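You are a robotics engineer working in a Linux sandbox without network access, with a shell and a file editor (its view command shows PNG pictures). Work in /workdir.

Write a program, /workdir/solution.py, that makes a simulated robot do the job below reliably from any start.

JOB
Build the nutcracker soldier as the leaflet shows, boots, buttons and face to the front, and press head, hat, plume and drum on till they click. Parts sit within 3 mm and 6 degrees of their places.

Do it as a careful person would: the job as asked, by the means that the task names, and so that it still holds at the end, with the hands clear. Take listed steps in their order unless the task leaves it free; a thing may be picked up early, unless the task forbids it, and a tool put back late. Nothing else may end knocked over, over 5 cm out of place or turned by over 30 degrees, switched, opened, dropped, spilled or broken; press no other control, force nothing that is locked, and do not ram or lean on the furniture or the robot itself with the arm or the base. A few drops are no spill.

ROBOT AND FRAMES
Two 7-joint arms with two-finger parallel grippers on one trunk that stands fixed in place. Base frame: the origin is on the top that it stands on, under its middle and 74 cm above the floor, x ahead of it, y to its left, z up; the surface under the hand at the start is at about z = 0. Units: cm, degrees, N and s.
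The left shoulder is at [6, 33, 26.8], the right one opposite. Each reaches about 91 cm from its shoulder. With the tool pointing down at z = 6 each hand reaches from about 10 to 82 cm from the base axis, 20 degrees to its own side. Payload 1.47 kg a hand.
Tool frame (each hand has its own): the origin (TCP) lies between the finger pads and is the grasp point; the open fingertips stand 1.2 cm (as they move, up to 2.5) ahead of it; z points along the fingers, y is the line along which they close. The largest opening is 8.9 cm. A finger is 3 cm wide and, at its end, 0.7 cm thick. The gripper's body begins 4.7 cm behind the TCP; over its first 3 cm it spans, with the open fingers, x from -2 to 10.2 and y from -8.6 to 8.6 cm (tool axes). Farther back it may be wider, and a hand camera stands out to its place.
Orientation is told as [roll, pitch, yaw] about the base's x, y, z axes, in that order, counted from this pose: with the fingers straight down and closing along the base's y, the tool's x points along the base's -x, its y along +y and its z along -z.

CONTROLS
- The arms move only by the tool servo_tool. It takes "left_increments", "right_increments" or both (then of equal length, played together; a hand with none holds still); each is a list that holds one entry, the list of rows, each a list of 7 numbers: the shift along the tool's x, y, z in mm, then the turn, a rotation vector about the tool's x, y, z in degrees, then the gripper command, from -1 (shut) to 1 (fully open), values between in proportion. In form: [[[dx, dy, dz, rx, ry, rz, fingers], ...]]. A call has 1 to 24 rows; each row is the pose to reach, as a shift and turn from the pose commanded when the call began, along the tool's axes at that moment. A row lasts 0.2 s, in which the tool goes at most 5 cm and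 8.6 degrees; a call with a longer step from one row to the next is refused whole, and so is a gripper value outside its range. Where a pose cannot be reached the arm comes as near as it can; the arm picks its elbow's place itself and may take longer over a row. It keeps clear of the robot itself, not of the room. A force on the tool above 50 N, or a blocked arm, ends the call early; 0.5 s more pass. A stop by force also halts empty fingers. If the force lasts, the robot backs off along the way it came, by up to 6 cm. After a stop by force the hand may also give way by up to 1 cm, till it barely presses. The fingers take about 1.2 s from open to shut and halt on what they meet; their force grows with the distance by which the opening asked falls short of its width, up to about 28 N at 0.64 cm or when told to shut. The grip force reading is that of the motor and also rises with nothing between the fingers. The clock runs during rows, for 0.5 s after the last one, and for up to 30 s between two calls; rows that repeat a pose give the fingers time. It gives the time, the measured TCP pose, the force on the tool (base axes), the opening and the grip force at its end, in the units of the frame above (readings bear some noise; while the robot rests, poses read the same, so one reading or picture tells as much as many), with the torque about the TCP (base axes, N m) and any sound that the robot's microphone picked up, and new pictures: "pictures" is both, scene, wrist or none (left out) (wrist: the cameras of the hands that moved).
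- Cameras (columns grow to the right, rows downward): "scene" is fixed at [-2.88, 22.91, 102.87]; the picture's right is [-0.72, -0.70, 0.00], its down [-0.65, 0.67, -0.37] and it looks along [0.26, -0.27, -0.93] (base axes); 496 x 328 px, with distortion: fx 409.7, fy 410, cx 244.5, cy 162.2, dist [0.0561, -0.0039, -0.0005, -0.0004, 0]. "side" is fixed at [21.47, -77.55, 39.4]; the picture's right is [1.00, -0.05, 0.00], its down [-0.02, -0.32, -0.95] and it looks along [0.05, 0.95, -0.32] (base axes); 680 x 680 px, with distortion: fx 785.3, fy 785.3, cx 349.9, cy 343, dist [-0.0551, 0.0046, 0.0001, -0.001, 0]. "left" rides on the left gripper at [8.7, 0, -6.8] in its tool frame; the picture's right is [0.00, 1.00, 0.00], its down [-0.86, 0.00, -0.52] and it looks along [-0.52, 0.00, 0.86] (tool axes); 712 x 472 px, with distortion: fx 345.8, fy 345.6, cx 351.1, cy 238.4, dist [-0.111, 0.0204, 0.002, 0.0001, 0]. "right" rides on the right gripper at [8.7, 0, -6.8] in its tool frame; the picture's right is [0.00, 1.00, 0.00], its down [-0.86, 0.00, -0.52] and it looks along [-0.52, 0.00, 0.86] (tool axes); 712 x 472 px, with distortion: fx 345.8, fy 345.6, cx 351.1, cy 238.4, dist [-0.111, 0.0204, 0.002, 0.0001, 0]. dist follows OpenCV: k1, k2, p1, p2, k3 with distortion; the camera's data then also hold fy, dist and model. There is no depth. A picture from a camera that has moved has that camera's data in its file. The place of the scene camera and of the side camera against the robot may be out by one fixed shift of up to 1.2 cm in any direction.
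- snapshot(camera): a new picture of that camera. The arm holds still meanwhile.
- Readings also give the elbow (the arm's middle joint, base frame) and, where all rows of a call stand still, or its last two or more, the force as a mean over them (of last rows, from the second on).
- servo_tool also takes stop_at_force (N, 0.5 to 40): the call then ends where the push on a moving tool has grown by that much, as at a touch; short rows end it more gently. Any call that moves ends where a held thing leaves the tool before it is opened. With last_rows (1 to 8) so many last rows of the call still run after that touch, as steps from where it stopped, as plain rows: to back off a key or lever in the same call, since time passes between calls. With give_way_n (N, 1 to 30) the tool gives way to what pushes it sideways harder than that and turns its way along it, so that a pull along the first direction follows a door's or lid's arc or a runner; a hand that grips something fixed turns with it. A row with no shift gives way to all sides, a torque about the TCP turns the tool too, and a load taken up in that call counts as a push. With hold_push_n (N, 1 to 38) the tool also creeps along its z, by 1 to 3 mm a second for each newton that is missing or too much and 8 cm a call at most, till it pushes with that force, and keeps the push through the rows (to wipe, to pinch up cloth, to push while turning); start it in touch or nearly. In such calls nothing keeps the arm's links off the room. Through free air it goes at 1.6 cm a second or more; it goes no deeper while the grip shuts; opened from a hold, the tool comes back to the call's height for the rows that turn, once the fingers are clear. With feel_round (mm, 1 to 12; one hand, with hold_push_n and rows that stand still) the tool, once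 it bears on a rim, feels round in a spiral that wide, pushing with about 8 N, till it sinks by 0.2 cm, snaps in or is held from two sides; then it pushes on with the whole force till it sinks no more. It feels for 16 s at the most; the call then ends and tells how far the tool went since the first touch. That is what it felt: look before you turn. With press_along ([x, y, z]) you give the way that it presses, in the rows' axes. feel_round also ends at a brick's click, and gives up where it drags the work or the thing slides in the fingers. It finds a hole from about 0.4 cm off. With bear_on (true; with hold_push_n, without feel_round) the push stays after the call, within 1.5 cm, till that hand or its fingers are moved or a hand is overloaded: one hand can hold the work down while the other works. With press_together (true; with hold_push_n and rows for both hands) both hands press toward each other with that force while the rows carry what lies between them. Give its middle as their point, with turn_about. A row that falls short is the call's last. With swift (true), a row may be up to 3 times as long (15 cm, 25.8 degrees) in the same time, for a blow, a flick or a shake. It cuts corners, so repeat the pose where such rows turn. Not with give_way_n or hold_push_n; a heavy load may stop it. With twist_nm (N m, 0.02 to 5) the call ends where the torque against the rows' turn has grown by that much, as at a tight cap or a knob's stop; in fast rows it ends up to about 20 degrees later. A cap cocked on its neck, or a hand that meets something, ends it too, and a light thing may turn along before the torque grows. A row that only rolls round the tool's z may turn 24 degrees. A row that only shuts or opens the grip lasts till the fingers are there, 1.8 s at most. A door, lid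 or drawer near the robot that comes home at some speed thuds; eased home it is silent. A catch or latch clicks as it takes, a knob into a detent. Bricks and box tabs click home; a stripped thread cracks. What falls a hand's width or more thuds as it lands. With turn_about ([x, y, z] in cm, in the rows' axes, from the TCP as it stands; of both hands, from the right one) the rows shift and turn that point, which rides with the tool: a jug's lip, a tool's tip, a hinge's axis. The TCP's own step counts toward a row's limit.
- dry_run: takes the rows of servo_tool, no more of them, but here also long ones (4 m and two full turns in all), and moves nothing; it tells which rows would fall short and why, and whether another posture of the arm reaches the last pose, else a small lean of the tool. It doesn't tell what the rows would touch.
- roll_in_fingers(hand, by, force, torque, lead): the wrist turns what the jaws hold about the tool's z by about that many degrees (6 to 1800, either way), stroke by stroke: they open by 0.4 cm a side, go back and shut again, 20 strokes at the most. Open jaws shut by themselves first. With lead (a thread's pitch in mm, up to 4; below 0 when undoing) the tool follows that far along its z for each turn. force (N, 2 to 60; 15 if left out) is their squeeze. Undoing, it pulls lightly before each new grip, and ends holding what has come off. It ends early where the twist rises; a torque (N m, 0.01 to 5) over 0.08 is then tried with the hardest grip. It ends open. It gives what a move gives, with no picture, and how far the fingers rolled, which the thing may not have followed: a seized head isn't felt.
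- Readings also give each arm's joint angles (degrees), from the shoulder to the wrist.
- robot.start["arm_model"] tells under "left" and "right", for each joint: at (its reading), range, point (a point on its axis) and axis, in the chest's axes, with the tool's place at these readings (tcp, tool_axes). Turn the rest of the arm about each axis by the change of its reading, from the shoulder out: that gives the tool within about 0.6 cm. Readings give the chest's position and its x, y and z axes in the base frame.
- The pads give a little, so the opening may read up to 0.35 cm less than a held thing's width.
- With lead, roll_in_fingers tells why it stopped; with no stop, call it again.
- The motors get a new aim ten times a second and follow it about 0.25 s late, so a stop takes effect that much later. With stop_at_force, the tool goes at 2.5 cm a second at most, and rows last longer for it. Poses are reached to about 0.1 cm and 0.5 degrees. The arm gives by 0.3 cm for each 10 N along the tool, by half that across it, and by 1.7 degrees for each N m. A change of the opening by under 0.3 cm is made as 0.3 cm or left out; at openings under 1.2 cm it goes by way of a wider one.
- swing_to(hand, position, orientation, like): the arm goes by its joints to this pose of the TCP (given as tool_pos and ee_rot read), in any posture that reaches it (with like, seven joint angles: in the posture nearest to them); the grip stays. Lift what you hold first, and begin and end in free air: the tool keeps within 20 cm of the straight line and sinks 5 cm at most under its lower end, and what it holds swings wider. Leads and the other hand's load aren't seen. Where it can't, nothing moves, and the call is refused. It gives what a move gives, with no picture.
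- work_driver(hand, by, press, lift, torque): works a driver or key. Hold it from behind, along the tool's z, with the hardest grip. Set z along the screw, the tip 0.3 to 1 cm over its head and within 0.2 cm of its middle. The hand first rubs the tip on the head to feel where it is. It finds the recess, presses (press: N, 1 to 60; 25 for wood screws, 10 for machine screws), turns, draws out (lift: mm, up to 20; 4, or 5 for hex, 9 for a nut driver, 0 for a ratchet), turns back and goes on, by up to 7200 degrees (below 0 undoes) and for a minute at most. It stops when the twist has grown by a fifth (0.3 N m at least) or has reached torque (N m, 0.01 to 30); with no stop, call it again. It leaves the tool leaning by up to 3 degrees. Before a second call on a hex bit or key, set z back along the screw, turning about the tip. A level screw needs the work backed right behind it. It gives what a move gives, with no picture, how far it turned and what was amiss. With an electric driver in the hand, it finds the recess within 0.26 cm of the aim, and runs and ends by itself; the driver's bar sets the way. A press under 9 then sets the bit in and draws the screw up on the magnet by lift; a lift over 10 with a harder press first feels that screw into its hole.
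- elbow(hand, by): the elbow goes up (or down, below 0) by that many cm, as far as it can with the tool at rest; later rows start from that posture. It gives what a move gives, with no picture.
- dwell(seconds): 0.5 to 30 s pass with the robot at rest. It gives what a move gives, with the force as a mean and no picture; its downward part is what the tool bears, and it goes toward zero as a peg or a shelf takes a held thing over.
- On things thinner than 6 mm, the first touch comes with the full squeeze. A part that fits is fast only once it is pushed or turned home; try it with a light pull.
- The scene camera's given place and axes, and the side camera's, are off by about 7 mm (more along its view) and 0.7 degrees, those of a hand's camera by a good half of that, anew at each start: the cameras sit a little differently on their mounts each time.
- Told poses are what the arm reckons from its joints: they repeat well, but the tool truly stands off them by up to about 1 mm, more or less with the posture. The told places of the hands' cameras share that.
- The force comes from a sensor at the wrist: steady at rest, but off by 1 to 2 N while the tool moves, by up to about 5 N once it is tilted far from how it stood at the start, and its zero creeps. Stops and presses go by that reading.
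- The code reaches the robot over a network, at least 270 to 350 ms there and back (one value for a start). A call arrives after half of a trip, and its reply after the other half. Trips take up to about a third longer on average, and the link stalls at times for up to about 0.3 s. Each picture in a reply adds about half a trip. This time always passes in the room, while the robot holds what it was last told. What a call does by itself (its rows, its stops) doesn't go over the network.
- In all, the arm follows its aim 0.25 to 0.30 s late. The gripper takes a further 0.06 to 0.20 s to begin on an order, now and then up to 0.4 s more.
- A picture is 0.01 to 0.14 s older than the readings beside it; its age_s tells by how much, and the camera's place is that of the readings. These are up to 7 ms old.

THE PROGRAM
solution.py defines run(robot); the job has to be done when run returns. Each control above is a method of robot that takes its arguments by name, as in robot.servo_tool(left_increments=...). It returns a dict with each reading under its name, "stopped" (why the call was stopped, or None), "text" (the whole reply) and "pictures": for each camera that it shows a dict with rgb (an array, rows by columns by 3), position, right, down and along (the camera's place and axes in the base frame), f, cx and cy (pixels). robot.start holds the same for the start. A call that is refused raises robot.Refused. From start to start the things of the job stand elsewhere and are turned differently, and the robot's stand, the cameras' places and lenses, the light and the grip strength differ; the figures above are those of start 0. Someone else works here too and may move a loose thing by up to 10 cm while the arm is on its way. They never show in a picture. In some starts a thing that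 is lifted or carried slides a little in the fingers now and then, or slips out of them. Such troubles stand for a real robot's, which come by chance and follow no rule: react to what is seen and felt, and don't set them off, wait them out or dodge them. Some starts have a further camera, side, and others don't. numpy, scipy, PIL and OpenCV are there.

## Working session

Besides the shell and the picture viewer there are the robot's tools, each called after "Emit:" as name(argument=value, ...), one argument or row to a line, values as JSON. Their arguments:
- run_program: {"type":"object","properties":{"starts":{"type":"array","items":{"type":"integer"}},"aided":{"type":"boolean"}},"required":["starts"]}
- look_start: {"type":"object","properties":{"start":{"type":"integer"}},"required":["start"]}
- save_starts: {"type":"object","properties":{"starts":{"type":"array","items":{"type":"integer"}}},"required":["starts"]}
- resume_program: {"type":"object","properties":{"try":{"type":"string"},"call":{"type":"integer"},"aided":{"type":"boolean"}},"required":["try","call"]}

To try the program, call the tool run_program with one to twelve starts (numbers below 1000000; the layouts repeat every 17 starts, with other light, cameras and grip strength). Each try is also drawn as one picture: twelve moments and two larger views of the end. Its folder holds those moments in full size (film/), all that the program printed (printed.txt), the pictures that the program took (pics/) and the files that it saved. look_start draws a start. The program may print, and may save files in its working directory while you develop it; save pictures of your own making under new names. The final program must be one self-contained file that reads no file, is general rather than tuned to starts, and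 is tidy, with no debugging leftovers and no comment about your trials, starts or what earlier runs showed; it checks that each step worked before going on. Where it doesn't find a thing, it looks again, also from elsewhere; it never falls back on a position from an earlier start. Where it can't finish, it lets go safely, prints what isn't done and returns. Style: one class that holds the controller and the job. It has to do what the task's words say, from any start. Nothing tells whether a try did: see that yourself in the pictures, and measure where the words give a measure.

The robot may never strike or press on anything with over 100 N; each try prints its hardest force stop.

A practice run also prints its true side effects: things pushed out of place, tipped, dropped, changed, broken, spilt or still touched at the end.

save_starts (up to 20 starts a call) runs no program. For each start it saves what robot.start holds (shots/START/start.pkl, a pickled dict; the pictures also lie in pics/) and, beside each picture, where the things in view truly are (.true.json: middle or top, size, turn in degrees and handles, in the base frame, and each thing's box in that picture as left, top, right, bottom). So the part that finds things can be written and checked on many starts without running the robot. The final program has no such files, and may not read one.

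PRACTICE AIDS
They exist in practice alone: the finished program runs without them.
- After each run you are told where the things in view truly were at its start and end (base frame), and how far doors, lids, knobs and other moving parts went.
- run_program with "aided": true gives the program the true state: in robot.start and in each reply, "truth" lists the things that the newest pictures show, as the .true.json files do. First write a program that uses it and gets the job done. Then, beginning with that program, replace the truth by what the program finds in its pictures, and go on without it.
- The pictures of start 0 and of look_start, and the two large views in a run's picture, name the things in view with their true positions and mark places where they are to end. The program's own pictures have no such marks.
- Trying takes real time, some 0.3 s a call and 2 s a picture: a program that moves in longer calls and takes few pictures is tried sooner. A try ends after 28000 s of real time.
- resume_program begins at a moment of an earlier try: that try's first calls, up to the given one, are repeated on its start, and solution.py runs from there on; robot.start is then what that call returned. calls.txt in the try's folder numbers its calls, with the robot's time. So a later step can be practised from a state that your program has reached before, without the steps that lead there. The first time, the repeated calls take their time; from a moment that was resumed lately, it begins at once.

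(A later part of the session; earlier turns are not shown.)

```bash
cd /workdir/dev; cat p1_class.py; grep -n "staff\|STAFF" p0*.py p2*.py p3*.py; sed -n '/^STEPS/,$p' p0b_shapes.py; cat tp.py; cat st.py
```

```text
class Builder:
    """The controller of both arms, and the job."""

    def __init__(self, robot):
        self.robot = robot
        self.state = robot.start
        self.arms = {hand: self.read_arm(hand) for hand in HANDS}
        self.asked = {hand: FULL_OPENING for hand in HANDS}
        self.aim = {hand: self.tool(hand) for hand in HANDS}
        self.landings = {hand: 1 for hand in HANDS}
        self.mount = {hand: CAMERA_MOUNT for hand in HANDS}
        self.random = np.random.default_rng(0)
        self.snaps = 0
        self.failures = []
        self.dropped = []
        self.cramped = []
        self.things = {name: Record(name=name, kind=name.split()[-1], shape=SHAPES[name.split()[-1]], pose=None,
                                    views=[], lost=False, studied=False, hand=None, grip=None, taken=None,
                                    gape=GAPE, gripped=0.0, seat=None, clicked=False, fault=0.0, corrections=0)
                       for name in THINGS}

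p0b_shapes.py:168:    "staff": shape(
p0b_shapes.py:175:THINGS = ("plinth", "rack", "leaflet", "tin", "staff", "plume", "coat", "hat", "drum", "head",
p0b_shapes.py:178:RACK_HOLES = {"leg": (-7, RACK_TOP - 1.3), "arm": (0, 0.5), "staff": (7, 0.5), "plume": (7, RACK_TOP - 1.2)}
p0b_shapes.py:197:    "staff": [seat_on("plinth", shift(-5.6, -1.2, 0.42), 1.38)],
p0b_shapes.py:206:STAFF_GUIDE = 0.85  # the opening that holds the staff upright without gripping it
p3_vision.py:111:        if stands and thing.name in ("staff", "plume") and not fallen:
p3_vision.py:118:        elif thing.name not in ("staff", "plume"):
p3_vision.py:302:            merit = [self.likeness(SHAPES["staff"], pose @ [shift(x, 7, 0.5) for x in (-3, 3)], views)[0].max()
STEPS = {
    "leg": [seat_on("plinth", shift(x, 0.8, PLINTH_TOP - 1.3), 1.3) for x in (1.25, -1.25)],
    "coat": [seat_on("plinth", shift(0, 0.8, 8.8), 1.3)],
    "arm": [seat_on("coat", turn(Z, side) @ shift(3.45, 0, -0.9), 1.6, way=X) for side in (0, 180)],
    "head": [seat_on("coat", shift(z=6.4), 1.3, clicks=True)],
    "hat": [seat_on("head", shift(z=3.8), 1.3, clicks=True)],
    "plume": [seat_on("hat", shift(z=2.6), 1.2, clicks=True)],
    "staff": [seat_on("plinth", shift(-5.6, -1.2, 0.42), 1.38)],
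    "drum": [seat_on("plinth", shift(4.3, -2.8, PLINTH_TOP), 1.3, clicks=True)],
}


# ------------------------------------------------------------------------------ grasps

# How much wider than a part the fingers open to take it, to take it in a tight place and to let it go.
GAPE, NARROW_GAPE, RELEASE = 1.6, 0.7, 1.1
STAFF_GUIDE = 0.85  # the opening that holds the staff upright without gripping it
# Where a peg is tried, beside its place as seen. The figure rides up over an arm's peg that is a
# little high, but is pushed away by one that is low.
PEG_OFFSETS = np.array([(0, 0, 0)] * 2 + [0.22 * turn(Z, angle)[:3, 0] for angle in (0, 180, 90, 270)])
ARM_OFFSETS = np.array([(0, 0, 0.09), (0, 0, 0.17), (0, 0, 0.03), (0, 0.08, 0.12), (0, -0.08, 0.12), (0, 0, 0.26)])
STIRRING = np.array([0.055 * min(3, row, 22 - row) * turn(Z, 35 * row)[:3, 0] for row in range(1, 23)])
SLANTS = np.arange(-150, 151, 15)
AZIMUTHS = np.arange(0, 360, 15)


def grasp_choices(shape_, pose):
    """Tool poses in a part's frame by slant, azimuth and place on the pads, and their costs.

    The fingers always close across the part's axis. Of a part that lies at this pose, one
    azimuth has them close level.
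    """
    tip = fingertip(shape_.width)
    places = np.array([shift(aside, 0, hold) for hold in shape_.holds for aside in np.arange(-1.5, 1.6, 0.15)])
    planar = places @ spins(Y, SLANTS)[:, None] @ TOOL_DOWN @ shift(z=1.2 - tip)
    x, _, z = np.moveaxis(transform(inverse(planar), np.outer(np.arange(*shape_.shaft, 0.1), Z)), -1, 0)
    inside = np.minimum(np.minimum(1.5 - np.abs(x), tip - z), z - tip + 3.8).clip(0, 0.7)
    contact = inside.sum(-1) / 7
    cost = np.where((contact > 0.35) & (inside.max(-1) > 0.38), 1.1 / (contact + 0.05), np.inf)
    body = hand_balls(shape_.width)
    body = body[body[:, 2] < -4]
    cost[(distance_to(shape_.bounds, transform(planar, body[:, :3])) < body[:, 3] - 0.4).any(-1)] = np.inf
    level = np.degrees(np.arctan2(pose[2, 1], pose[2, 0])) if abs(pose[2, 2]) < 0.97 else 0.0
    grasps = spins(Z, AZIMUTHS + (level + 7.5) % 15 - 7.5)[:, None] @ planar[:, None]
    cost = np.repeat(cost[:, None] + np.abs(SLANTS + 5)[:, None, None] / 120, len(AZIMUTHS), 1)
    proud = shape_.points[np.hypot(*shape_.points[:, :2].T) > shape_.width / 2 + 0.1]
    for some, their_cost in zip(grasps.reshape(-1, *grasps.shape[2:]), cost.reshape(-1, cost.shape[2])):
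        x, y, z = np.moveaxis(transform(inverse(some), proud), -1, 0)
        their_cost[((np.abs(x) < 1.8) & (np.abs(y) > shape_.width / 2 + 0.1) & (z < tip + 0.3)).any(-1)] = np.inf
    eye = transform(grasps, CAMERA_MOUNT[:3, 3]) - [0, 0, shape_.holds[0]]
    front, easy = shape_.front
    cost += np.maximum(angle_between(eye, front) - easy, 0) / 30 + np.maximum(35 - angle_between(eye, Z), 0) / 25
    return grasps, cost


def moved_by(poses, steps):
    """Poses (..., 4, 4) shifted by steps (..., 3) along the base's axes."""
    poses = np.array(poses)
    poses[..., :3, 3] += steps
    return poses


# ---------------------------------------------------------------------------- pictures

# How far (cm and degrees) a camera may be off in one picture, and on its mount.
ARM_SLACK = np.array([0.025] * 3 + [0.035] * 3)
MOUNT_SLACK = np.array([0.35, 0.35, 0.6, 0.35, 0.35, 0.35])
# How far a held part may be off: when just taken, in a firm grip, and once it has slid in the fingers.
TAKEN = np.array([0.12, 0.06, 0.08, 0.6, 0.6, 5.0])
FIRM = np.array([0.03, 0.03, 0.03, 0.3, 0.3, 1.0])
SLIPPED = np.array([0.3, 0.05, 0.5, 0.6, 5.0, 6.0])
EDGE_WEIGHT = 1.0  # per pixel squared; neighbouring edge points share their errors
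GRID_STEP = 1 / 190
GRID = np.stack(np.meshgrid(np.arange(-215, 216), np.arange(-135, 136)), -1) * GRID_STEP


def to_pixels(view, spots):
    """Pixels for spots, which are (x / z, y / z) in the camera's axes."""
    k1, k2, p1, p2, k3 = view.distortion
    x, y = spots[..., 0], spots[..., 1]
    r = x * x + y * y
    scale = 1 + r * (k1 + r * (k2 + r * k3))
    bent = np.stack([x * scale + 2 * p1 * x * y + p2 * (r + 2 * x * x),
                     y * scale + 2 * p2 * x * y + p1 * (r + 2 * y * y)], -1)
    return (bent * view.focal + view.middle).astype(np.float32)


def in_picture(view, spots, border):
    pixels = to_pixels(view, spots)
    return ((pixels > border) & (pixels < np.array(view.rgb.shape[1::-1]) - 1 - border)
            & (np.abs(spots) < 1.25)).all(-1)


def tones(rgb):
    logs = np.log(np.maximum(rgb, 0).astype(np.float32) + 10)
    return np.stack([logs.mean(-1), logs[..., 0] - logs[..., 1], logs[..., 2] - logs[..., 1]], -1)


def paint_costs(tone):
    """How unlikely tones (..., 3) are for each paint up to ANY, along a new first axis."""
    costs = []
    for light, red, blue, *spreads in COLOURS.tolist():
        along = unit([red, blue]).tolist()
        d_red, d_blue = tone[..., 1] - red, tone[..., 2] - blue
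        offsets = tone[..., 0] - light, d_red * along[0] + d_blue * along[1], d_blue * along[0] - d_red * along[1]
        square = sum((offset / spread) ** 2 for offset, spread in zip(offsets, spreads))
        costs.append(np.minimum(3.5 * np.log1p(square / 4) + float(np.log(np.prod(spreads))), 0))
    costs.append(np.minimum.reduce([costs[paint] for paint in (TABLE, BLACK, WHITE, WOOD, SKIN)]))
    costs.append(np.minimum.reduce(costs))
    return np.array(costs, np.float32)


def rate_colours(view):
    """Fills in the cost of each paint over the grid, against the table as this picture shows it.

    What looks like the table beyond its sure part is taken for the table as well.
    """
    pixels = to_pixels(view, GRID)
    tone = tones(cv2.remap(cv2.GaussianBlur(view.rgb, (0, 0), 0.7), pixels, None, cv2.INTER_LINEAR))
    bare = (view.behind == TABLE) & (view.depth > 0)
    bare = bare if bare.sum() > 2000 else view.depth > 20
    hue = np.median(tone[bare], axis=0)[1:]
    bare &= np.abs(tone[..., 1:] - hue).sum(-1) < 0.15
    usual = np.median(tone[bare], axis=0)
    local, offset = np.zeros_like(tone[::4, ::4]), (tone - usual)[::4, ::4]
    for tolerance in (0.6, 0.3, 0.2):
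        weight = bare[::4, ::4, None] * np.exp(-((offset - local)[..., :1] / tolerance) ** 2)
        local = (ndimage.gaussian_filter(weight * offset, (6, 6, 0))
                 / (ndimage.gaussian_filter(weight, (6, 6, 0)) + 0.03))
    view.table = usual + local
    costs = paint_costs(tone - cv2.resize(view.table, tone.shape[1::-1]))
    table_too = (ndimage.uniform_filter(1.0 * (costs[TABLE] < costs[ANY] + 1), 45) > 0.55) & (view.depth > 15)
    for paints in (view.behind, view.bare[1]):
        paints[table_too & (paints == ROOM)] = TABLE
    slope = ndimage.gaussian_filter(ndimage.gaussian_gradient_magnitude(tone[..., 0], 1.0), 1.5)
    reddening = ndimage.white_tophat(ndimage.gaussian_filter(tone[..., 1], 1.0), 15)
    patterns = np.clip([np.log(slope / 0.022 + 1e-3), (reddening - 0.05) / 0.06], -1.0, 2.0)
    view.costs = np.concatenate([costs, np.take_along_axis(costs, view.behind[None], 0) - patterns]).astype(np.float16)


def grid_cells(camera, points):
    """The grid cell in which each point appears (0 if in none), and its depth."""
    seen = transform(inverse(camera).astype(np.float32), points)
    depth = np.maximum(seen[..., 2], 1)
    rows, columns = GRID.shape[:2]
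    column_ = (seen[..., 0] / (depth * GRID_STEP) + columns / 2).astype(int)
    row = (seen[..., 1] / (depth * GRID_STEP) + rows / 2).astype(int)
    inside = (column_ > 0) & (column_ < columns) & (row > 0) & (row < rows) & (depth > 3)
    return np.where(inside, row * columns + column_, 0), depth


def gain_at(view, paints, cells, depth):
    """How much better the paints explain these cells than what is known to be there."""
    costs = view.costs.reshape(len(view.costs), -1)
    gain = costs[view.behind.ravel()[cells], cells].astype(np.float32) - costs[paints, cells]
    free = view.depth.ravel()[cells] > depth - 0.4
    return np.clip(gain, -3, 3) * free, free


def model_edges(solids, scene, view, camera):
    """The edges that these solids should show in the view, with the paints on either side."""
    pixel = 1 / view.focal[0]
    eye = camera[:3, 3]
    spacing = 4 * pixel * np.linalg.norm(transform(solids[0].pose, solids[0].centre) - eye)
    points, along = map(np.vstack, zip(*[outline(one, eye, spacing) for one in solids]))
    seen = transform(inverse(camera), points)
    spots = seen[:, :2] / np.maximum(seen[:, 2:], 0.1)
    keep = (seen[:, 2] > 3) & in_picture(view, spots, 6)
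    points, seen, spots, along = points[keep], seen[keep], spots[keep], along[keep] @ camera[:3, :3]
    across = unit(along[:, :2] - spots * along[:, 2:])[:, ::-1] * [1, -1]
    probes = spots + pixel * np.array([-1.8, -0.4, 0, 0.4, 1.8])[:, None, None] * across
    depth, paint, normal = (found.reshape(5, len(spots), *found.shape[1:])
                            for found in cast(scene, camera, probes.reshape(-1, 2)))
    contrast = ((paint[1] != paint[3]) | (angle_between(normal[1], normal[3]) > 60)
                | (np.abs(depth[1] - depth[3]) > 1))
    keep = (depth[2] > seen[:, 2] - 0.12) & (paint[0] == paint[1]) & (paint[3] == paint[4]) & contrast
    return Record(points=points[keep], spots=spots[keep], across=across[keep], paints=paint[::4, keep])


def match_edges(view, edges, reach):
    """Finds each edge in the picture within so many pixels: sets its 'found' and its 'weight'."""
    pixel, count = 1 / view.focal[0], len(edges.spots)
    offsets = np.arange(-reach - 3, reach + 3.1, 0.5)
    probes = edges.spots[:, None] + pixel * offsets[:, None] * edges.across[:, None]
    aside = 1.2 * pixel * edges.across[:, None, ::-1] * [-1, 1]
    profile = np.mean([cv2.remap(view.rgb, to_pixels(view, probes + side * aside), None, cv2.INTER_CUBIC,
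                                 borderMode=cv2.BORDER_REPLICATE) for side in (-1, 0, 1)], axis=0)
    slope = 2 * np.linalg.norm(ndimage.gaussian_filter1d(profile, 1.6, axis=1, order=1), axis=2)
    strength = slope / (profile.mean(2) + 30)
    table = cv2.remap(view.table, np.float32((edges.spots[:, None] - GRID[0, 0]) / (4 * GRID_STEP) - 0.4), None,
                      cv2.INTER_LINEAR, borderMode=cv2.BORDER_REPLICATE)
    costs, each = paint_costs(tones(profile) - table), np.arange(count)
    doubt = 0
    for paints, step in zip(np.minimum(edges.paints, ANY), (4, -4)):
        excess = np.roll(costs[paints, each] - costs[ANY], step, axis=1)
        doubt += np.minimum(excess, np.where(np.isin(paints, (TABLE, ROOM)), 2.0, 4.0)[:, None])
    peaks = (slope >= np.roll(slope, 1, 1)) & (slope > np.roll(slope, -1, 1)) & (np.abs(offsets) <= reach)
    merit = peaks * np.minimum(strength, 0.1) * np.exp(-(offsets / reach) ** 2 - 0.4 * doubt)
    best = merit.argmax(1).clip(1, len(offsets) - 2)
    before, here, after = (slope[each, best + step] for step in (-1, 0, 1))
    offset = offsets[best] + 0.25 * (before - after) / np.minimum(before - 2 * here + after, -1e-6)
    edges.found = edges.spots + pixel * offset.clip(-reach, reach)[:, None] * edges.across
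    edges.weight = (np.clip((strength[each, best] - 0.015) / 0.04, 0, 1) * (merit[each, best] > 0)
                    / (1 + (doubt[each, best] / 4) ** 2))


def edge_rates(view, edges, pose):
    """Sets the edges' misses in pixels; gives their rates for the thing, the view and the mount."""
    seen = transform(pose, edges.points)
    spots = seen[:, :2] / seen[:, 2:]
    edges.miss = view.focal[0] * np.sum((edges.found - spots) * edges.across, 1)
    rate = view.focal[0] * np.column_stack([edges.across, -np.sum(edges.across * spots, 1)]) / seen[:, 2:]
    own = rate @ pose[:3, :3]
    camera = -np.hstack([rate, np.radians(np.cross(seen, rate))])
    return np.hstack([own, np.radians(np.cross(edges.points, own)), camera, camera])


def twist(six):
    """A pose from a shift and a rotation vector."""
    return shift(*six[:3]) @ turn(six[3:], 1.0)


def untwist(pose):
    return np.concatenate([pose[:3, 3], rotation_vector(pose)])


def spins(axis, degrees):
    poses = np.tile(np.eye(4), (len(degrees), 1, 1))
    poses[:, :3, :3] = Rotation.from_rotvec(np.outer(degrees, axis), degrees=True).as_matrix()
    return poses


def distinct(shape_, poses, merit, count):
    """The indices of the best poses that differ clearly from each other."""
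    marks = transform(poses, [(0, 0, 0), (0, 0, shape_.height), (0, 0 if shape_.turns_freely else -2, 0)])
    chosen, merit = [], np.array(merit, float)
    while len(chosen) < count and np.isfinite(merit).any():
        chosen.append(merit.argmax())
        merit[np.linalg.norm(marks - marks[chosen[-1]], axis=2).max(1) < 1.2] = -np.inf
    return np.array(chosen)


def floor_under(points, slabs):
    """The height of the top that lies under each point: the table's or a slab's."""
    floor = np.zeros(points.shape[:-1])
    for slab in slabs:
        size = slab.shape.bounds[0].points.max(0)
        over = (np.abs(transform(inverse(slab.pose), points)[..., :2]) < size[:2] - 0.2).all(-1)
        floor = np.maximum(floor, size[2] * over)
    return floor


def resting(shape_, rests, slabs=()):
    """Poses on the table or the slabs for rests (n, 5): x and y of the key, heading, tilt and spin."""
    poses = spins(Z, rests[:, 2]) @ spins(X, rests[:, 3]) @ spins(Z, rests[:, 4])
    poses[:, :2, 3] = rests[:, :2] - shape_.key[1] * poses[:, :2, 2]
    points = transform(poses, np.vstack([shape_.corners, shape_.points[::12]]) if slabs else shape_.corners)
    poses[:, 2, 3] = (floor_under(points, slabs) - points[..., 2]).max(1)
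    return poses


def end_for_end(shape_, rests):
    """The rests in which a part takes the same room, with its ends exchanged."""
    to_middle = (shape_.points[:, 2].mean() - shape_.key[1]) * resting(shape_, rests)[:, :2, 2]
    return np.column_stack([rests[:, :2] + 2 * to_middle, rests[:, 2] + 180, 180 - rests[:, 3], rests[:, 4]])


from tv import *
from truth import truth
def world(s):
    b=Builder(Record(start=pickle.load(open(f'/workdir/shots/{s}/start.pkl','rb'))))
    try:
        for k,p in pickle.load(open(f'lay{s}.pkl','rb')).items(): b.things[k].pose=p
        b.things['glass'].pose=shift(3.3,99.1)@shift(*b.things['tin'].pose[:3,3])
    except FileNotFoundError: return None
    return b
def desc(b,t,p):
    if not p: return 'NONE'
    g=p.grasp; s=np.degrees(np.arctan2(g[2,0],-g[2,2])); az=np.degrees(np.arctan2(-g[0,1],g[1,1]))
    return '%s s%d a%d c%.1f'%(p.hand[0],round(s),round(az),p.cost)
if __name__=='__main__':
  for s in sys.argv[1:]:
    b=world(s); out=[]; T0=time.time()
    for kind,seats in STEPS.items():
        seats=list(seats)
        while any(t.kind==kind and not t.seat for t in b.things.values()):
            t,mine=b.first_of([t for t in b.things.values() if t.kind==kind and not t.seat],seats)
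            o=kind+('L' if t.pose[2,2]<.9 else '')
            for k in range(3):
                p=b.plan_step(t,mine); o+=' '+desc(b,t,p)
                if not p or any(p.seat is x for x in seats): break
                o+=' >%s'%(p.seat.base or 'table'); t.pose=b.goal(p.seat)
            if kind in('leg','arm','head') or not p or p.cost>4: out.append(o)
            pass; seat=p.seat if p else seats[0]
            seats=[x for x in seats if x is not seat]; t.pose=b.goal(seat); t.seat=seat
    print(s,'%.0fs'%(time.time()-T0),'|'.join(out),flush=True)
"""builder restored at a checkpoint"""
from rp import *
def cp(run,n=None):
    f=f'/workdir/runs/{run}'; cps=sorted(int(x.split('cp')[-1][:-4]) for x in glob.glob(f+'/cp*.pkl')); n=cps[-1] if n is None else max(c for c in cps if c<=n)
    b=Dev.__new__(Dev); Builder.__init__(b,Record(start=pickle.load(open(f+'/start.pkl','rb')))); b.restore(f,n); b.note=lambda *a:None
    b.state=[r for t,r in loadp(run)[1:] if r['n']<=n and 'left_tool_pos' in r][-1]
    return b
def top(b,t,S=14,R=16):
    c=b.middle(t); u=np.arange(-R,R,1/S); G=np.stack(np.meshgrid(c[0]-u,c[1]-u,indexing='ij'),-1); im=np.full(G.shape[:2]+(3,),200,'u1')
    cam=frame(-Y,-X,-Z,c*[1,1,0]+[0,0,900]); sp=np.stack(np.meshgrid(u,u),-1).reshape(-1,2)/900
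    d,p,nrm=cast(scene(b)+[s for s in STAND[:2]+STAND[3:]],cam,sp); pal=np.array([(170,170,170),(0,140,60),(220,0,0),(0,0,220),(20,20,20),(255,255,255),(220,180,0),(210,170,110),(240,190,160),(0,0,0),(110,110,110),(120,120,200),(200,100,200),(200,100,200)])
    return pal[p].reshape(im.shape).astype('u1')
CASES=[('021_start0','plume',None),('021_start13','one leg',None),('021_start16','one arm',None),('021_start4','coat',None),('021_start7','plume',None),('021_start9','other leg',None),('021_start14','drum',None),('021_start7','coat',154)]
if __name__=='__main__':
  ims=[]
  for run,name,n in CASES:
    b=cp(run,n); t=b.things[name]; ims.append(top(b,t,10))
    g,own=grasp_choices(t.shape,t.pose); u=np.isfinite(own); o=[]
    for gape in (1.6,0.7):
        c=b.tightness(t.pose@g[u],t,gape,.12); tools=(t.pose@g[u])[np.isfinite(c)]; tools=tools[np.random.permutation(len(tools))[:100]]
        o.append((np.isfinite(c).sum(),[int(np.isfinite(b.path_costs(h,t,b.pick_paths(t,tools),gape)).sum()) if len(tools) else 0 for h in HANDS]))
    print(run,name,b.middle(t),t.pose[:3,2],o)
  mont(ims,4,labels=[c[0][4:] for c in CASES])
```

```bash
cd /workdir/dev; sh bak.sh; sed -n 160,200p p0b_shapes.py; cat e11.py; cat dev.py; cat ed.py
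```

```text
         rod(2.4, 2.77, 1.77, WHITE)],
        [bound(0, 2.8, 1.82)], ([BLUE, WHITE], 2.2), drum_balls(0, 2.8, 1.82),
        grain=0.4, tilts=(88, 92), turns_freely=True, width=3.65, shaft=(0.1, 2.7), holds=(1.7, 2.1, 2.5)),
    "plume": shape(
        [peg(1.2, 0, 0.3, 0.08), rod(1.2, 1.46, 0.7, GOLD, sides=16),
         lathe([(0.69, 1.46), (0.71, 2.45), (0.56, 3.2), (0.08, 3.86)], WHITE, sides=16)],
        [bound(0, 1.2, 0.3), bound(1.2, 3.86, 0.7)], ([WHITE], 2.5), column(0.35, 1.0, 0.3) + column(1.9, 3.1, 0.7),
        grain=0.2, tilts=(70, 110), turns_freely=True, width=1.4, shaft=(1.2, 2.9), holds=(2.3, 2.7, 3.1)),
    "staff": shape(
        [rod(0, 13.4, 0.3, GOLD, sides=16), lathe([(0.68, 13.4), (0.7, 14.8), (0.18, 15.6)], GOLD, sides=16)],
        [bound(0, 13.4, 0.3), bound(13.4, 15.6, 0.7)], ([GOLD], 9.0), column(0.35, 13.0, 0.32) + column(14, 14.9, 0.7),
        grain=0.3, tilts=(86, 90), turns_freely=True, width=0.6, shaft=(3.0, 13.0), holds=(6.0, 8.0, 10.0)),
}

# In the order in which they are looked for, with the regions of those that are only in the way.
THINGS = ("plinth", "rack", "leaflet", "tin", "staff", "plume", "coat", "hat", "drum", "head",
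          "one leg", "other leg", "one arm", "other arm", "glass")
REGIONS = {"leaflet": ((42, 74), (-14, 26)), "tin": ((18, 54), (-54, -26)), "glass": ((18, 56), (42, 74))}
RACK_HOLES = {"leg": (-7, RACK_TOP - 1.3), "arm": (0, 0.5), "staff": (7, 0.5), "plume": (7, RACK_TOP - 1.2)}
# Where fingertips press on a part that clicks: the height on it and their opening.
PRESS_AT = {"head": (3.8, 1.4), "hat": (3.8, 0.0), "plume": (3.6, 0.5), "drum": (2.77, 0.0)}
PARTS_REGION, WHOLE_TABLE = ((-6, 62), (-42, 58)), ((-12, 72), (-60, 74))


def seat_on(base, offset, depth, way=Z, clicks=False, any_spin=False):
    """Where a part goes: its pose on a base, how deep its joint is and the way out of it."""
    return Record(base=base, offset=offset, depth=depth, way=way, clicks=clicks, any_spin=any_spin)


# The steps of the leaflet.
STEPS = {
    "leg": [seat_on("plinth", shift(x, 0.8, PLINTH_TOP - 1.3), 1.3) for x in (1.25, -1.25)],
    "coat": [seat_on("plinth", shift(0, 0.8, 8.8), 1.3)],
    "arm": [seat_on("coat", turn(Z, side) @ shift(3.45, 0, -0.9), 1.6, way=X) for side in (0, 180)],
    "head": [seat_on("coat", shift(z=6.4), 1.3, clicks=True)],
    "hat": [seat_on("head", shift(z=3.8), 1.3, clicks=True)],
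    "plume": [seat_on("hat", shift(z=2.6), 1.2, clicks=True)],
    "staff": [seat_on("plinth", shift(-5.6, -1.2, 0.42), 1.38)],
    "drum": [seat_on("plinth", shift(4.3, -2.8, PLINTH_TOP), 1.3, clicks=True)],
}

"""drop injection: a carried part is let fall in mid-carry, once per part with some chance"""
from dev import *
import dev
class E(Dev):
    P=.45
    def __init__(s,robot):
        super().__init__(robot); s.rng=np.random.default_rng(int(abs(robot.start['left_tool_pos'][0]*1000))+SEED); s.done=set(); s.armed=None
    def measure_grip(s,t):
        super().measure_grip(t); s.armed=None
        if t.name not in s.done and s.rng.random()<s.P: s.armed=t; s.left=s.rng.uniform(3,35)
        s.done.add(t.name)
    def line_up(s,*a):
        s.armed=None; return super().line_up(*a)
    def call(s,control,**a):
        t=s.armed
        if t and t.hand and control=='servo_tool' and t.hand+'_increments' in a:
            h=t.hand; rows=np.array(a[h+'_increments'][0]); d=np.cumsum(np.linalg.norm(np.diff(np.vstack([[0,0,0],rows[:,:3]]),axis=0),axis=1))/10
            z=transform(s.aim[h],rows[:,:3]/10)[:,2]; hit=(d>s.left)|(z>24)
            if hit.any():
                k=hit.argmax(); rows=rows[:k+3]; rows[k:,6]=2*(t.shape.width+1.2)/FULL_OPENING-1; s.armed=None; s.note('INJECT',t.name,s.middle(t),'z %.0f'%z[k])
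                rows=np.vstack([rows,rows[-1:],rows[-1:],rows[-1:]])[:24]
                super().call(control,**{h+'_increments':[rows.tolist()]},pictures='none')
                r=super().call(control,**{h+'_increments':[[[0,0,0,0,0,0,-1]]*4]},pictures=a.get('pictures','none')); r['stopped']='injected'
                return r
            s.left-=d[-1]
        return super().call(control,**a)
SEED=0
def run(robot):
    import os
    dev.run(robot,E if int(os.getcwd().split('start')[-1])>=1000 else Dev)
from core import *
import pickle,time,sys,os,glob,traceback,warnings; warnings.simplefilter('ignore')
np.set_printoptions(precision=2,suppress=True,linewidth=220)
ALLSEATS=[s for v in STEPS.values() for s in v]
class Dev(Builder):
    def __init__(s,robot):
        super().__init__(robot); s.log=open('log.pkl','wb'); s.first=robot.start; pickle.dump(('start',{k:v for k,v in robot.start.items() if k!='pictures'}),s.log); s.tag='survey'; s.n=0; s.out=open('notes.txt','w'); s.t0=time.time()
    def note(s,*a):
        a=[x if not isinstance(x,tuple) else ' '.join(map(str,x)) for x in a]
        print('%d %.0f'%(s.n,s.state['clock']),s.tag,*a,file=s.out,flush=True)
    def call(s,control,**a):
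        s.n+=1
        try: r=super().call(control,**a)
        except s.robot.Refused as e: s.note('REFUSED',control,e,{k:np.round(v,1) for k,v in a.items() if k in('position','orientation','like')}); raise
        pickle.dump((s.tag,dict(r,n=s.n,args=(control,a),belief={k:(t.pose,t.hand) for k,t in s.things.items()},mount=dict(s.mount))),s.log); s.log.flush()
        if r.get('stopped'): s.note('STOP',r['stopped'][:70] if 'as was asked' not in r['stopped'] else 'touch')
        if r.get('heard'): s.note('HEARD',r['heard'])
        return r
    def recover(s):
        s.empty_hands()
        if s.lost_things():
            s.note('recover',[t.name for t in s.lost_things()]); super().recover(); s.note('still lost',[t.name for t in s.lost_things()])
        return not s.lost_things()
    def checkpoint(s,tag):
        s.tag=tag
        T={k:{a:(v if a!='seat' or v is None else [i for i,x in enumerate(ALLSEATS) if x is v][0]) for a,v in vars(t).items() if a not in('shape','views')} for k,t in s.things.items()}
        pickle.dump((T,s.mount,s.asked,s.aim),open('cp%d.pkl'%s.n,'wb'))
    def restore(s,folder,n):
        T,s.mount,s.asked,s.aim=pickle.load(open(f'{folder}/cp{n}.pkl','rb')); s.n=n
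        for k,t in T.items():
            vars(s.things[k]).update(t,studied=False)
            if t['seat'] is not None: s.things[k].seat=ALLSEATS[t['seat']]
def run(robot,Dev=Dev):
    resumed=robot.start['clock']>0
    if resumed:
        folder,n=open('/workdir/dev/resume.txt').read().split(); folder='/workdir/runs/'+folder; now=robot.start
        b=Dev(Record(start=pickle.load(open(folder+'/start.pkl','rb')))); b.robot=robot; b.state=now; b.restore(folder,int(n)); pickle.dump(b.first,open('start.pkl','wb'))
    else: b=Dev(robot); pickle.dump(robot.start,open('start.pkl','wb'))
    try:
        if not resumed: b.look_round()
        b.build(); b.finish()
    except Exception: print(traceback.format_exc()[-900:])
    finally:
        import resource; print('real %.0f cpu %.0f mem %.0f'%(time.time()-b.t0,time.process_time(),resource.getrusage(0).ru_maxrss/1e3))
def sub(f,a,b,n=1):
    s=open(f).read(); assert a in s,(f,a); open(f,'w').write(s.replace(a,b,n))
def between(f,a,b,new):
    s=open(f).read(); i=s.index(a); j=s.index(b,i) if b else len(s); open(f,'w').write(s[:i]+new+s[j:])
```

```bash
cd /workdir/dev; cat p2_motion.py
```

```text
    # ------------------------------------------------------------------ arm kinematics

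    def read_arm(self, hand):
        """The arm's joints and a cover of balls for its links, from the told model."""
        start = self.robot.start
        model = start["arm_model"][hand]
        chest = frame(*start["chest axes"], start["chest position"])
        point = transform(chest, model["point"])
        axis = unit(np.array(model["axis"]) @ chest[:3, :3].T)
        tool = chest @ frame(*model["tool_axes"], model["tcp"])
        tool[:3, :3] = Rotation.from_matrix(tool[:3, :3]).as_matrix()
        forearm = unit(axis[4] * np.sign(axis[4] @ (point[4] - point[3])))
        aside = axis * np.sign(axis[0, 2])
        cover = [(0, point[1] + out * aside[1], 5.4) for out in (0.0, 4.5, 9.2)]
        cover += [(1, point[1] + share * (point[2] - point[1]) + out * aside[1], 5.4) for share, out in
                  ((0.2, 9.2), (0.38, 6.5), (0.45, 0.0), (0.65, 0.0), (0.85, 0.0))]
        cover += [(2, point[3] + out * aside[3], 5.4) for out in (0.0, -4.5, -8.8)]
        cover += [(3, point[4] - back * forearm + out * aside[3], 5.0) for back, out in
                  ((30, -8.0), (26, -3.0), (21, 0.0), (16, 0.0))]
        cover += [(4, point[4] - back * forearm + out * aside[5], radius) for back, out, radius in
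                  ((11, -2.5, 4.6), (7, -6.5, 4.0), (0, -6.5, 4.6), (0, -2.0, 4.6), (0, 2.0, 4.6))]
        cover += [(5, point[6] - back * tool[:3, 2], 4.5) for back in (5.5, 10.0)]
        link, centre, radius = map(np.array, zip(*cover))
        skew = np.cross(axis[:, None], -np.eye(3))
        return Record(at=np.array(model["at"]), limits=np.array(model["range"]).T, point=point,
                      axis=axis, skew=skew, tool=tool, link=link, centre=centre, radius=radius)

    def links(self, hand, joints):
        """How each link has moved (n, 7, 4, 4) from the told model, for postures (n, 7)."""
        arm = self.arms[hand]
        angle = np.radians(joints - arm.at)[..., None, None]
        spin = np.eye(3) + np.sin(angle) * arm.skew + (1 - np.cos(angle)) * (arm.skew @ arm.skew)
        moved = np.zeros(joints.shape + (4, 4))
        moved[..., :3, :3] = spin
        moved[..., :3, 3] = arm.point - (spin @ arm.point[..., None])[..., 0]
        moved[..., 3, 3] = 1
        for k in range(1, 7):
            moved[:, k] = moved[:, k - 1] @ moved[:, k]
        return moved

    def arm_balls(self, hand, joints):
        arm = self.arms[hand]
        moved = self.links(hand, joints)[:, arm.link]
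        return (moved[..., :3, :3] @ arm.centre[..., None])[..., 0] + moved[..., :3, 3]

    def solve_arm(self, hand, goals, joints, rounds):
        """Least joint motion from these postures to the goals; gives postures and misses."""
        arm = self.arms[hand]
        for _ in range(rounds):
            moved = self.links(hand, joints)
            tool = moved[:, 6] @ arm.tool
            axis = (moved[..., :3, :3] @ arm.axis[..., None])[..., 0]
            point = (moved[..., :3, :3] @ arm.point[..., None])[..., 0] + moved[..., :3, 3]
            rates = np.concatenate([np.cross(axis, tool[:, None, :3, 3] - point), 20 * axis], -1)
            spin = 0.5 * np.cross(tool[:, :3, :3], goals[:, :3, :3], axis=1).sum(-1)
            miss = np.concatenate([goals[:, :3, 3] - tool[:, :3, 3], 20 * spin], -1)
            gram = np.swapaxes(rates, 1, 2) @ rates + 0.5 * np.eye(6)
            step = np.degrees(rates @ np.linalg.solve(gram, miss[..., None]))[..., 0]
            joints = joints + step / np.maximum(np.abs(step).max(1, keepdims=True) / 30, 1)
        flipped = np.einsum("nij,nij->n", tool[:, :3, :3], goals[:, :3, :3]) < 2
        return joints, np.linalg.norm(miss, axis=1) + 10 * flipped

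    def postures(self, hand, goals):
        """Several postures for each goal (n, k, 7), with the elbow swung to either side."""
        arm = self.arms[hand]
        swings = np.array([0.0, -30.0, 30.0, -60.0, 60.0])
        goals = np.repeat(goals, len(swings), 0)
        wrist = goals[:, :3, 3] - 20 * goals[:, :3, 2] - arm.point[0]
        sense = np.sign(arm.axis[0, 2])
        swing = np.tile(swings, len(goals) // len(swings))
        joints = np.tile([0.0, -10.0, 0.0, 110.0, 0.0, 80.0, 0.0], (len(goals), 1))
        joints[:, 0] = sense * np.degrees(np.arctan2(wrist[:, 1], wrist[:, 0])) + swing
        joints[:, 2] = -0.6 * swing
        left_over = inverse(self.links(hand, joints)[:, 6] @ arm.tool) @ goals
        roll = np.arctan2(left_over[:, 1, 0] - left_over[:, 0, 1], left_over[:, 0, 0] + left_over[:, 1, 1])
        joints[:, 6] = np.degrees(roll) * np.sign(arm.axis[6] @ arm.tool[:3, 2])
        joints, _ = self.solve_arm(hand, goals, joints, 14)
        return wrap(joints).reshape(-1, len(swings), 7)

    # ------------------------------------------------------------------------ planning

    def obstacles(self, skip=()):
        leaflet = self.things["leaflet"].pose
        solids = [SIDE_WALL] + ([] if leaflet is None else placed([BACK_WALL], shift(leaflet[0, 3])))
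        for thing in self.things.values():
            if thing.pose is not None and not thing.hand and thing.name not in skip:
                solids += placed(thing.shape.bounds, thing.pose)
        return solids

    def robot_balls(self, hand):
        """Balls (n, 4) that cover this arm as it stands, with its hand and load."""
        arm, load = self.arms[hand], self.load(hand)
        balls = hand_balls(self.opening(hand))
        if load:
            balls = np.vstack([balls, self.load_balls(load, load.grip)])
        return np.vstack([
            np.column_stack([self.arm_balls(hand, self.joints(hand)[None])[0], arm.radius]),
            np.column_stack([transform(self.tool(hand), balls[:, :3]), balls[:, 3]])])

    def parked_balls(self, hand):
        return np.column_stack([self.arm_balls(hand, PARKED[None])[0], self.arms[hand].radius])

    @staticmethod
    def load_balls(thing, grip):
        balls = thing.shape.balls
        return np.column_stack([transform(grip, balls[:, :3]), balls[:, 3]])

    def room(self, tools, balls, skip=(), avoid=None, enough=1.0):
        """Least room round balls (n, 4) that ride on each of the tool poses (..., 4, 4)."""
        obstacles, horizon = self.obstacles(skip), balls[:, 3].max() + enough

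        def measure(some):
            points = transform(some, balls[:, :3])
            room = np.minimum(distance_to(obstacles, points, horizon), points[..., 2])
            room = np.minimum(room, distance_to(STAND, points, horizon + SELF_MARGIN) - SELF_MARGIN)
            if avoid is not None:
                room = np.minimum(room, self.room_beside(points, avoid) - 2.0)
            return (room - balls[:, 3]).min(-1)

        return in_chunks(measure, tools.reshape(-1, 4, 4), 500).reshape(tools.shape[:-2])

    @staticmethod
    def room_beside(points, balls):
        flat = points.reshape(-1, 3)
        outside = np.maximum(flat.min(0, initial=1e9) - balls[:, :3], balls[:, :3] - flat.max(0, initial=-1e9))
        balls = balls[outside.max(1) < balls[:, 3] + 10]
        room = in_chunks(lambda some: (cdist(some, balls[:, :3]) - balls[:, 3]).min(1, initial=10.0), flat, 5000)
        return room.reshape(points.shape[:-1])

    def strain(self, hand, joints, tools, avoid):
        """A cost for each posture (n, 7), infinite where it is out of range or collides."""
        arm = self.arms[hand]
        slack = np.minimum(joints - arm.limits[0], arm.limits[1] - joints).min(1)
        centres = self.arm_balls(hand, joints)
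        outer, radius = centres[:, arm.link > 1], arm.radius[arm.link > 1]
        room = np.minimum(distance_to(self.obstacles() + STAND, outer), outer[..., 2])
        room = np.minimum(room, self.room_beside(outer, avoid))
        room = (room - radius).min(1) - ARM_MARGIN
        ends = transform(tools, [(0, 0, 0), (0, 0, -9), (9.5, 0, -8), (0, 0, -17), (0, 0, -25)])
        folded = np.linalg.norm(ends[:, :, None] - centres[:, None, arm.link < 2], axis=-1)
        room = np.minimum(room, (folded - [[9], [12], [9.5], [11], [11]]).min((1, 2)))
        cost = (np.maximum(20 - slack, 0) / 10 + np.maximum(3 - room, 0) / 3
                + (joints[:, 2] / 70) ** 2 + (joints[:, 4] / 110) ** 2
                + np.maximum(np.abs(joints[:, 3] - 102) - 52, 0) / 12)
        return np.where((slack > 1) & (room > -0.7), cost + MARGINAL * ((slack < 3) | (room < 0)), np.inf)

    def follow(self, hand, paths, joints, avoid):
        """Follows dense paths (n, k, 4, 4) from postures (n, 7); gives costs and end postures."""
        cost, joints = np.zeros(len(paths)), joints.copy()
        for k in range(paths.shape[1]):
            alive = np.flatnonzero(np.isfinite(cost))
            if not len(alive):
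                break
            reached, miss = self.solve_arm(hand, paths[alive, k], joints[alive], 3)
            smooth = (miss < 0.3) & (np.abs(reached - joints[alive]).max(1) < 35)
            here = np.where(smooth, self.strain(hand, reached, paths[alive, k], avoid), np.inf)
            cost[alive] = np.maximum(cost[alive], here)
            joints[alive] = reached
        return cost, joints

    def overhead(self, tools, balls, inward):
        """Poses at travelling height from which the tool poses (n, 4, 4) are come down to."""
        lowest = (transform(tools, balls[:, :3])[..., 2] - balls[:, 3]).min(-1)
        rise = np.maximum(TRAVEL_FLOOR - lowest, 0)
        above = tools.copy()
        above[:, 2, 3] += rise
        toward = np.array([30.0, 0.0]) - tools[:, :2, 3]
        above[:, :2, 3] += unit(toward) * np.minimum(
            inward * rise, np.linalg.norm(toward, axis=1))[:, None]
        return above

    def assess(self, hand, paths, balls, avoid):
        """For working paths (n, k, 4, 4): the cost, the pose to swing to and its posture."""
        count = len(paths)
        cost, entry, posture = np.full(count, np.inf), paths[:, 0].copy(), np.zeros((count, 7))
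        seeds = self.postures(hand, paths[:, -1])
        owner = np.repeat(np.arange(count), seeds.shape[1])
        backward = densify(paths[:, ::-1], 4.0, 12.0)[owner]
        inner, joints = self.follow(hand, backward, seeds.reshape(-1, 7), avoid)
        for inward in (0.0, 0.6):
            open_ = np.flatnonzero(np.isfinite(inner) & (cost[owner] > MARGINAL))
            if not len(open_):
                break
            above = self.overhead(paths[:, 0], balls, inward)
            climb = densify(np.stack([paths[:, 0], above], 1), 3.0, 12.0)
            room, wanted = np.zeros(count), np.unique(owner[open_])
            room[wanted] = self.room(climb[wanted], balls, avoid=avoid).min(1)
            open_ = open_[room[owner[open_]] > -0.2]
            outer, high = self.follow(hand, climb[owner[open_]], joints[open_], avoid)
            outer += MARGINAL * (room[owner[open_]] < 0.3)
            for k, total, found in zip(owner[open_], np.maximum(inner[open_], outer), high):
                if total < cost[k]:
                    cost[k], entry[k], posture[k] = total, above[k], found
        return cost, entry, posture

    # -------------------------------------------------------------------------- moving

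    def tool(self, hand):
        pose = shift(*self.state[hand + "_tool_pos"])
        pose[:3, :3] = Rotation.from_euler("xyz", self.state[hand + "_ee_rot"], degrees=True).as_matrix()
        return pose @ TOOL_DOWN

    def joints(self, hand):
        return np.array(self.state[hand + "_joint angles"], float)

    def opening(self, hand):
        return float(self.state[hand + "_opening"])

    def force(self, hand):
        return np.array(self.state[hand + "_wrist_force"], float)

    def load(self, hand):
        return next((thing for thing in self.things.values() if thing.hand == hand), None)

    def call(self, control, **arguments):
        """Runs a control, and keeps track of clicks and of what the hands hold."""
        reply = getattr(self.robot, control)(**arguments)
        if "left_tool_pos" in reply:
            self.state = reply
        self.snaps += any(sound in str(reply.get("heard")) for sound in ("snap", "click"))
        for thing in self.things.values():
            if thing.hand:
                self.shift_stack(thing, self.tool(thing.hand) @ thing.grip)
                if self.opening(thing.hand) < max(0.4 * thing.gripped, thing.gripped - 0.8):
                    self.note('DROPPED', thing.name)
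                    self.dropped.append((thing.hand, thing))
                    thing.hand, thing.seat, thing.lost = None, None, True
                    thing.pose = shift(*thing.pose[:2, 3])
        return reply

    def servo(self, hand, poses, **options):
        """Runs rows through these poses, and keeps track of the pose that is commanded.

        The arm lands a little beside its aim each time, so the aim is known better than one
        reading tells it.
        """
        steps, before = inverse(self.aim[hand]) @ poses, self.force(hand)
        fingers = np.full((len(steps), 1), np.clip(2 * self.asked[hand] / FULL_OPENING - 1, -1, 1))
        rows = np.hstack([10 * steps[:, :3, 3], rotation_vector(steps), fingers]).tolist()
        reply = self.call("servo_tool", **{hand + "_increments": [rows + rows[-1:]]}, **options)
        miss = untwist(inverse(poses[-1]) @ self.tool(hand))
        pushing = max(np.linalg.norm(before), np.linalg.norm(self.force(hand))) > 4
        astray = np.linalg.norm(miss * [1, 1, 1, 0.2, 0.2, 0.2]) > (1.6 if pushing else 0.35)
        if reply["stopped"] or astray or "hold_push_n" in options:
            self.aim[hand], self.landings[hand] = self.tool(hand), 1
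        elif pushing:
            self.aim[hand] = poses[-1]
        else:
            self.landings[hand] += 1
            self.aim[hand] = poses[-1] @ twist(miss / min(self.landings[hand], 8))
        return reply

    def move(self, hand, waypoints, pace=4.4, pictures="none", **options):
        """Moves the tool in straight lines through the waypoints, 'pace' cm a row; tells if it got through."""
        poses = densify([self.aim[hand], *waypoints], pace, min(7.0, 4 * pace + 1))[1:]
        while len(poses):
            count = min(len(poses), 23, 1 + np.argmax(np.append(gap(poses[0], poses)[1], 180) > 150))
            now, poses = poses[:count], poses[count:]
            reply = self.servo(hand, now, pictures="none" if len(poses) else pictures, **options)
            if reply["stopped"] or (len(poses) and not self.arrived(hand, now[-1])):
                return False
        return True

    def set_fingers(self, hand, opening):
        self.asked[hand] = opening
        self.servo(hand, self.aim[hand][None], pictures="none")

    def tools_at(self, hand, joints):
        return self.links(hand, joints)[:, 6] @ self.arms[hand].tool

    def swing(self, hand, posture):
        """Goes to a posture by the joints. Where that is refused, rows take the tool part of the way."""
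        pose = self.tools_at(hand, posture[None])[0]
        angles = Rotation.from_matrix((pose @ TOOL_DOWN)[:3, :3]).as_euler("xyz", degrees=True)
        for share in (0.35, 0.5, 1.0):
            try:
                self.call("swing_to", hand=hand, position=pose[:3, 3].tolist(),
                          orientation=angles.tolist(), like=posture.tolist())
                break
            except self.robot.Refused:
                steps = np.outer(np.linspace(0, share, 9)[1:], posture - self.joints(hand))
                self.move(hand, self.tools_at(hand, self.joints(hand) + steps))
        there = self.arrived(hand, pose)
        self.aim[hand], self.landings[hand] = (pose, 5) if there else (self.tool(hand), 1)
        return there

    def arrived(self, hand, pose):
        distance, angle = gap(self.tool(hand), pose)
        return distance < 0.3 and angle < 1.5

    def carried_balls(self, hand):
        balls, load = hand_balls(self.opening(hand)), self.load(hand)
        return np.vstack([balls, self.load_balls(load, load.grip)]) if load else balls

    def straight_route(self, hand, path, entry, avoid):
        """Waypoints to the path's start that need no change of posture, if there are any."""
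        here, balls = self.tool(hand), self.carried_balls(hand)
        routes = [[path[0]]]
        for lift in (6.0, 14.0):
            height = max(here[2, 3], path[0][2, 3]) + lift
            routes.append([shift(z=height - here[2, 3]) @ here,
                           shift(z=height - path[0][2, 3]) @ path[0], path[0]])
        routes.append([self.overhead(here[None], balls, 0.0)[0], entry, path[0]])
        for route in routes:
            poses = densify([here, *route], 1.5, 6.0)
            room = self.room(poses, balls, avoid=avoid, enough=2.5)
            from_ends = np.minimum(*(np.linalg.norm(poses[:, :3, 3] - end[:3, 3], axis=1)
                                     + 0.15 * gap(end, poses)[1] for end in (here, path[0])))
            if (room < np.minimum(min(room[0], room[-1], 0.6) - 0.15 + 0.2 * from_ends, 2.0)).any():
                continue
            dense = densify([here, *route, *path[1:]], 4.0, 12.0)[1:]
            cost = self.follow(hand, dense[None], self.joints(hand)[None], avoid)[0][0]
            if cost < 2.6:
                return route
        return None

    def climb(self, hand, avoid):
        """Takes the hand up to travelling height, by another way if the arm falls short."""
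        balls, untried = self.carried_balls(hand), list(product(range(3), (0.0, 0.6)))

        def fault(route):
            poses = densify([here, *route], 2.0, 12.0)[1:]
            cost = self.follow(hand, poses[None], self.joints(hand)[None], avoid)[0][0]
            return 10 * max(-self.room(poses, balls, avoid=avoid).min(), 0) + (cost > MARGINAL) + np.isinf(cost)

        for _ in range(3):
            here = self.tool(hand)
            if self.overhead(here[None], balls, 0.0)[0][2, 3] < here[2, 3] + 1:
                return
            outward = unit((here[:3, 3] - self.arms[hand].point[0]) * [1, 1, 0])
            firsts = np.array([here, here @ shift(z=-6.0), moved_by(here, 7 * (outward + Z))])
            routes = [[firsts[k], self.overhead(firsts[k, None], balls, inward)[0]] for k, inward in untried]
            best = int(np.argmin([fault(route) for route in routes]))
            self.move(hand, routes[best])
            del untried[best]

    def swing_room(self, hand, postures, avoid):
        """The least room round the hand and the arm on a swing through these postures."""
        joints = np.vstack([np.linspace(first, last, 3 + int(np.abs(last - first).max() / 6))
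                            for first, last in zip(postures, postures[1:])])[1:-1]
        arm, tools = self.arms[hand], self.tools_at(hand, joints)
        centres = self.arm_balls(hand, joints)[:, arm.link > 1]
        room = np.minimum(self.room_beside(centres, avoid), distance_to(self.obstacles() + STAND, centres))
        return min(self.room(tools, self.carried_balls(hand), avoid=avoid, enough=3.0).min(),
                   (room - arm.radius[arm.link > 1]).min(), tools[:, 2, 3].min() - 20)

    def swing_over(self, hand, posture, avoid):
        """Changes posture at travelling height, in a higher or wider arc if need be."""
        here = self.joints(hand)
        detours = [[]] + [[(here + posture) / 2 - [out, back, 0, up, 0, 0, 0]]
                          for out, back, up in ((0, 0, 20), (0, 15, 20), (25, 0, 25), (35, 15, 35), (0, 20, 50))]
        rooms = []
        for detour in detours:
            rooms.append(self.swing_room(hand, [here, *detour, posture], avoid))
            if rooms[-1] > 2:
                break
        return max(rooms) > 0 and all(self.swing(hand, each) for each in [*detours[np.argmax(rooms)], posture])

    def parked(self, hand):
        return np.abs(self.joints(hand) - PARKED)[:6].max() < 20

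    def park(self, hand):
        """Takes an arm out of the other one's way; tells whether it is."""
        if not self.parked(hand):
            avoid = self.robot_balls(OTHER[hand])
            self.climb(hand, avoid)
            self.swing_over(hand, np.append(PARKED[:6], self.joints(hand)[6].clip(-160, 160)), avoid)
        return self.parked(hand)

    def travel(self, hand, plan, pictures="none"):
        """Brings the hand to the start of a planned path."""
        avoid = self.robot_balls(OTHER[hand])
        route = self.straight_route(hand, plan.path, plan.entry, avoid)
        if route is None:
            self.climb(hand, avoid)
            if not self.swing_over(hand, plan.posture, avoid):
                return False
            route = [plan.path[0]]
        self.move(hand, route, pictures=pictures)
        return self.arrived(hand, plan.path[0])

    def cheapest(self, hand, paths, costs, balls, avoid, batch=24):
        """The best of these paths (n, k, 4, 4) that the arm can follow, or None."""
        best = None
        order = np.argsort(costs)
        order = order[np.isfinite(costs[order])]
        for first in range(0, min(len(order), 12 * batch), batch):
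            some = order[first:first + batch]
            if best and costs[some[0]] + 0.5 > best.cost:
                break
            strain, entry, posture = self.assess(hand, paths[some], balls, avoid)
            k = np.argmin(strain + costs[some])
            if strain[k] + costs[some[k]] < (best.cost if best else np.inf):
                best = Record(hand=hand, index=some[k], path=paths[some[k]], entry=entry[k],
                              posture=posture[k], cost=strain[k] + costs[some[k]])
        return best

    def viewpoints(self, hand, target, headings, slopes, distances, raised=8.0):
        """Tool poses from which the camera sees the target, a little above the fingers."""
        grid = np.stack(np.meshgrid(headings, slopes, distances, indexing="ij"), -1).reshape(-1, 3)
        poses = []
        for heading, slope, distance in grid:
            level = turn(Z, heading) @ frame(Y, Z, X, np.zeros(3))
            poses.append(shift(*target) @ level @ turn(X, slope) @ shift(z=-distance)
                         @ turn(X, -raised) @ inverse(self.mount[hand]))
        return np.array(poses), grid
```

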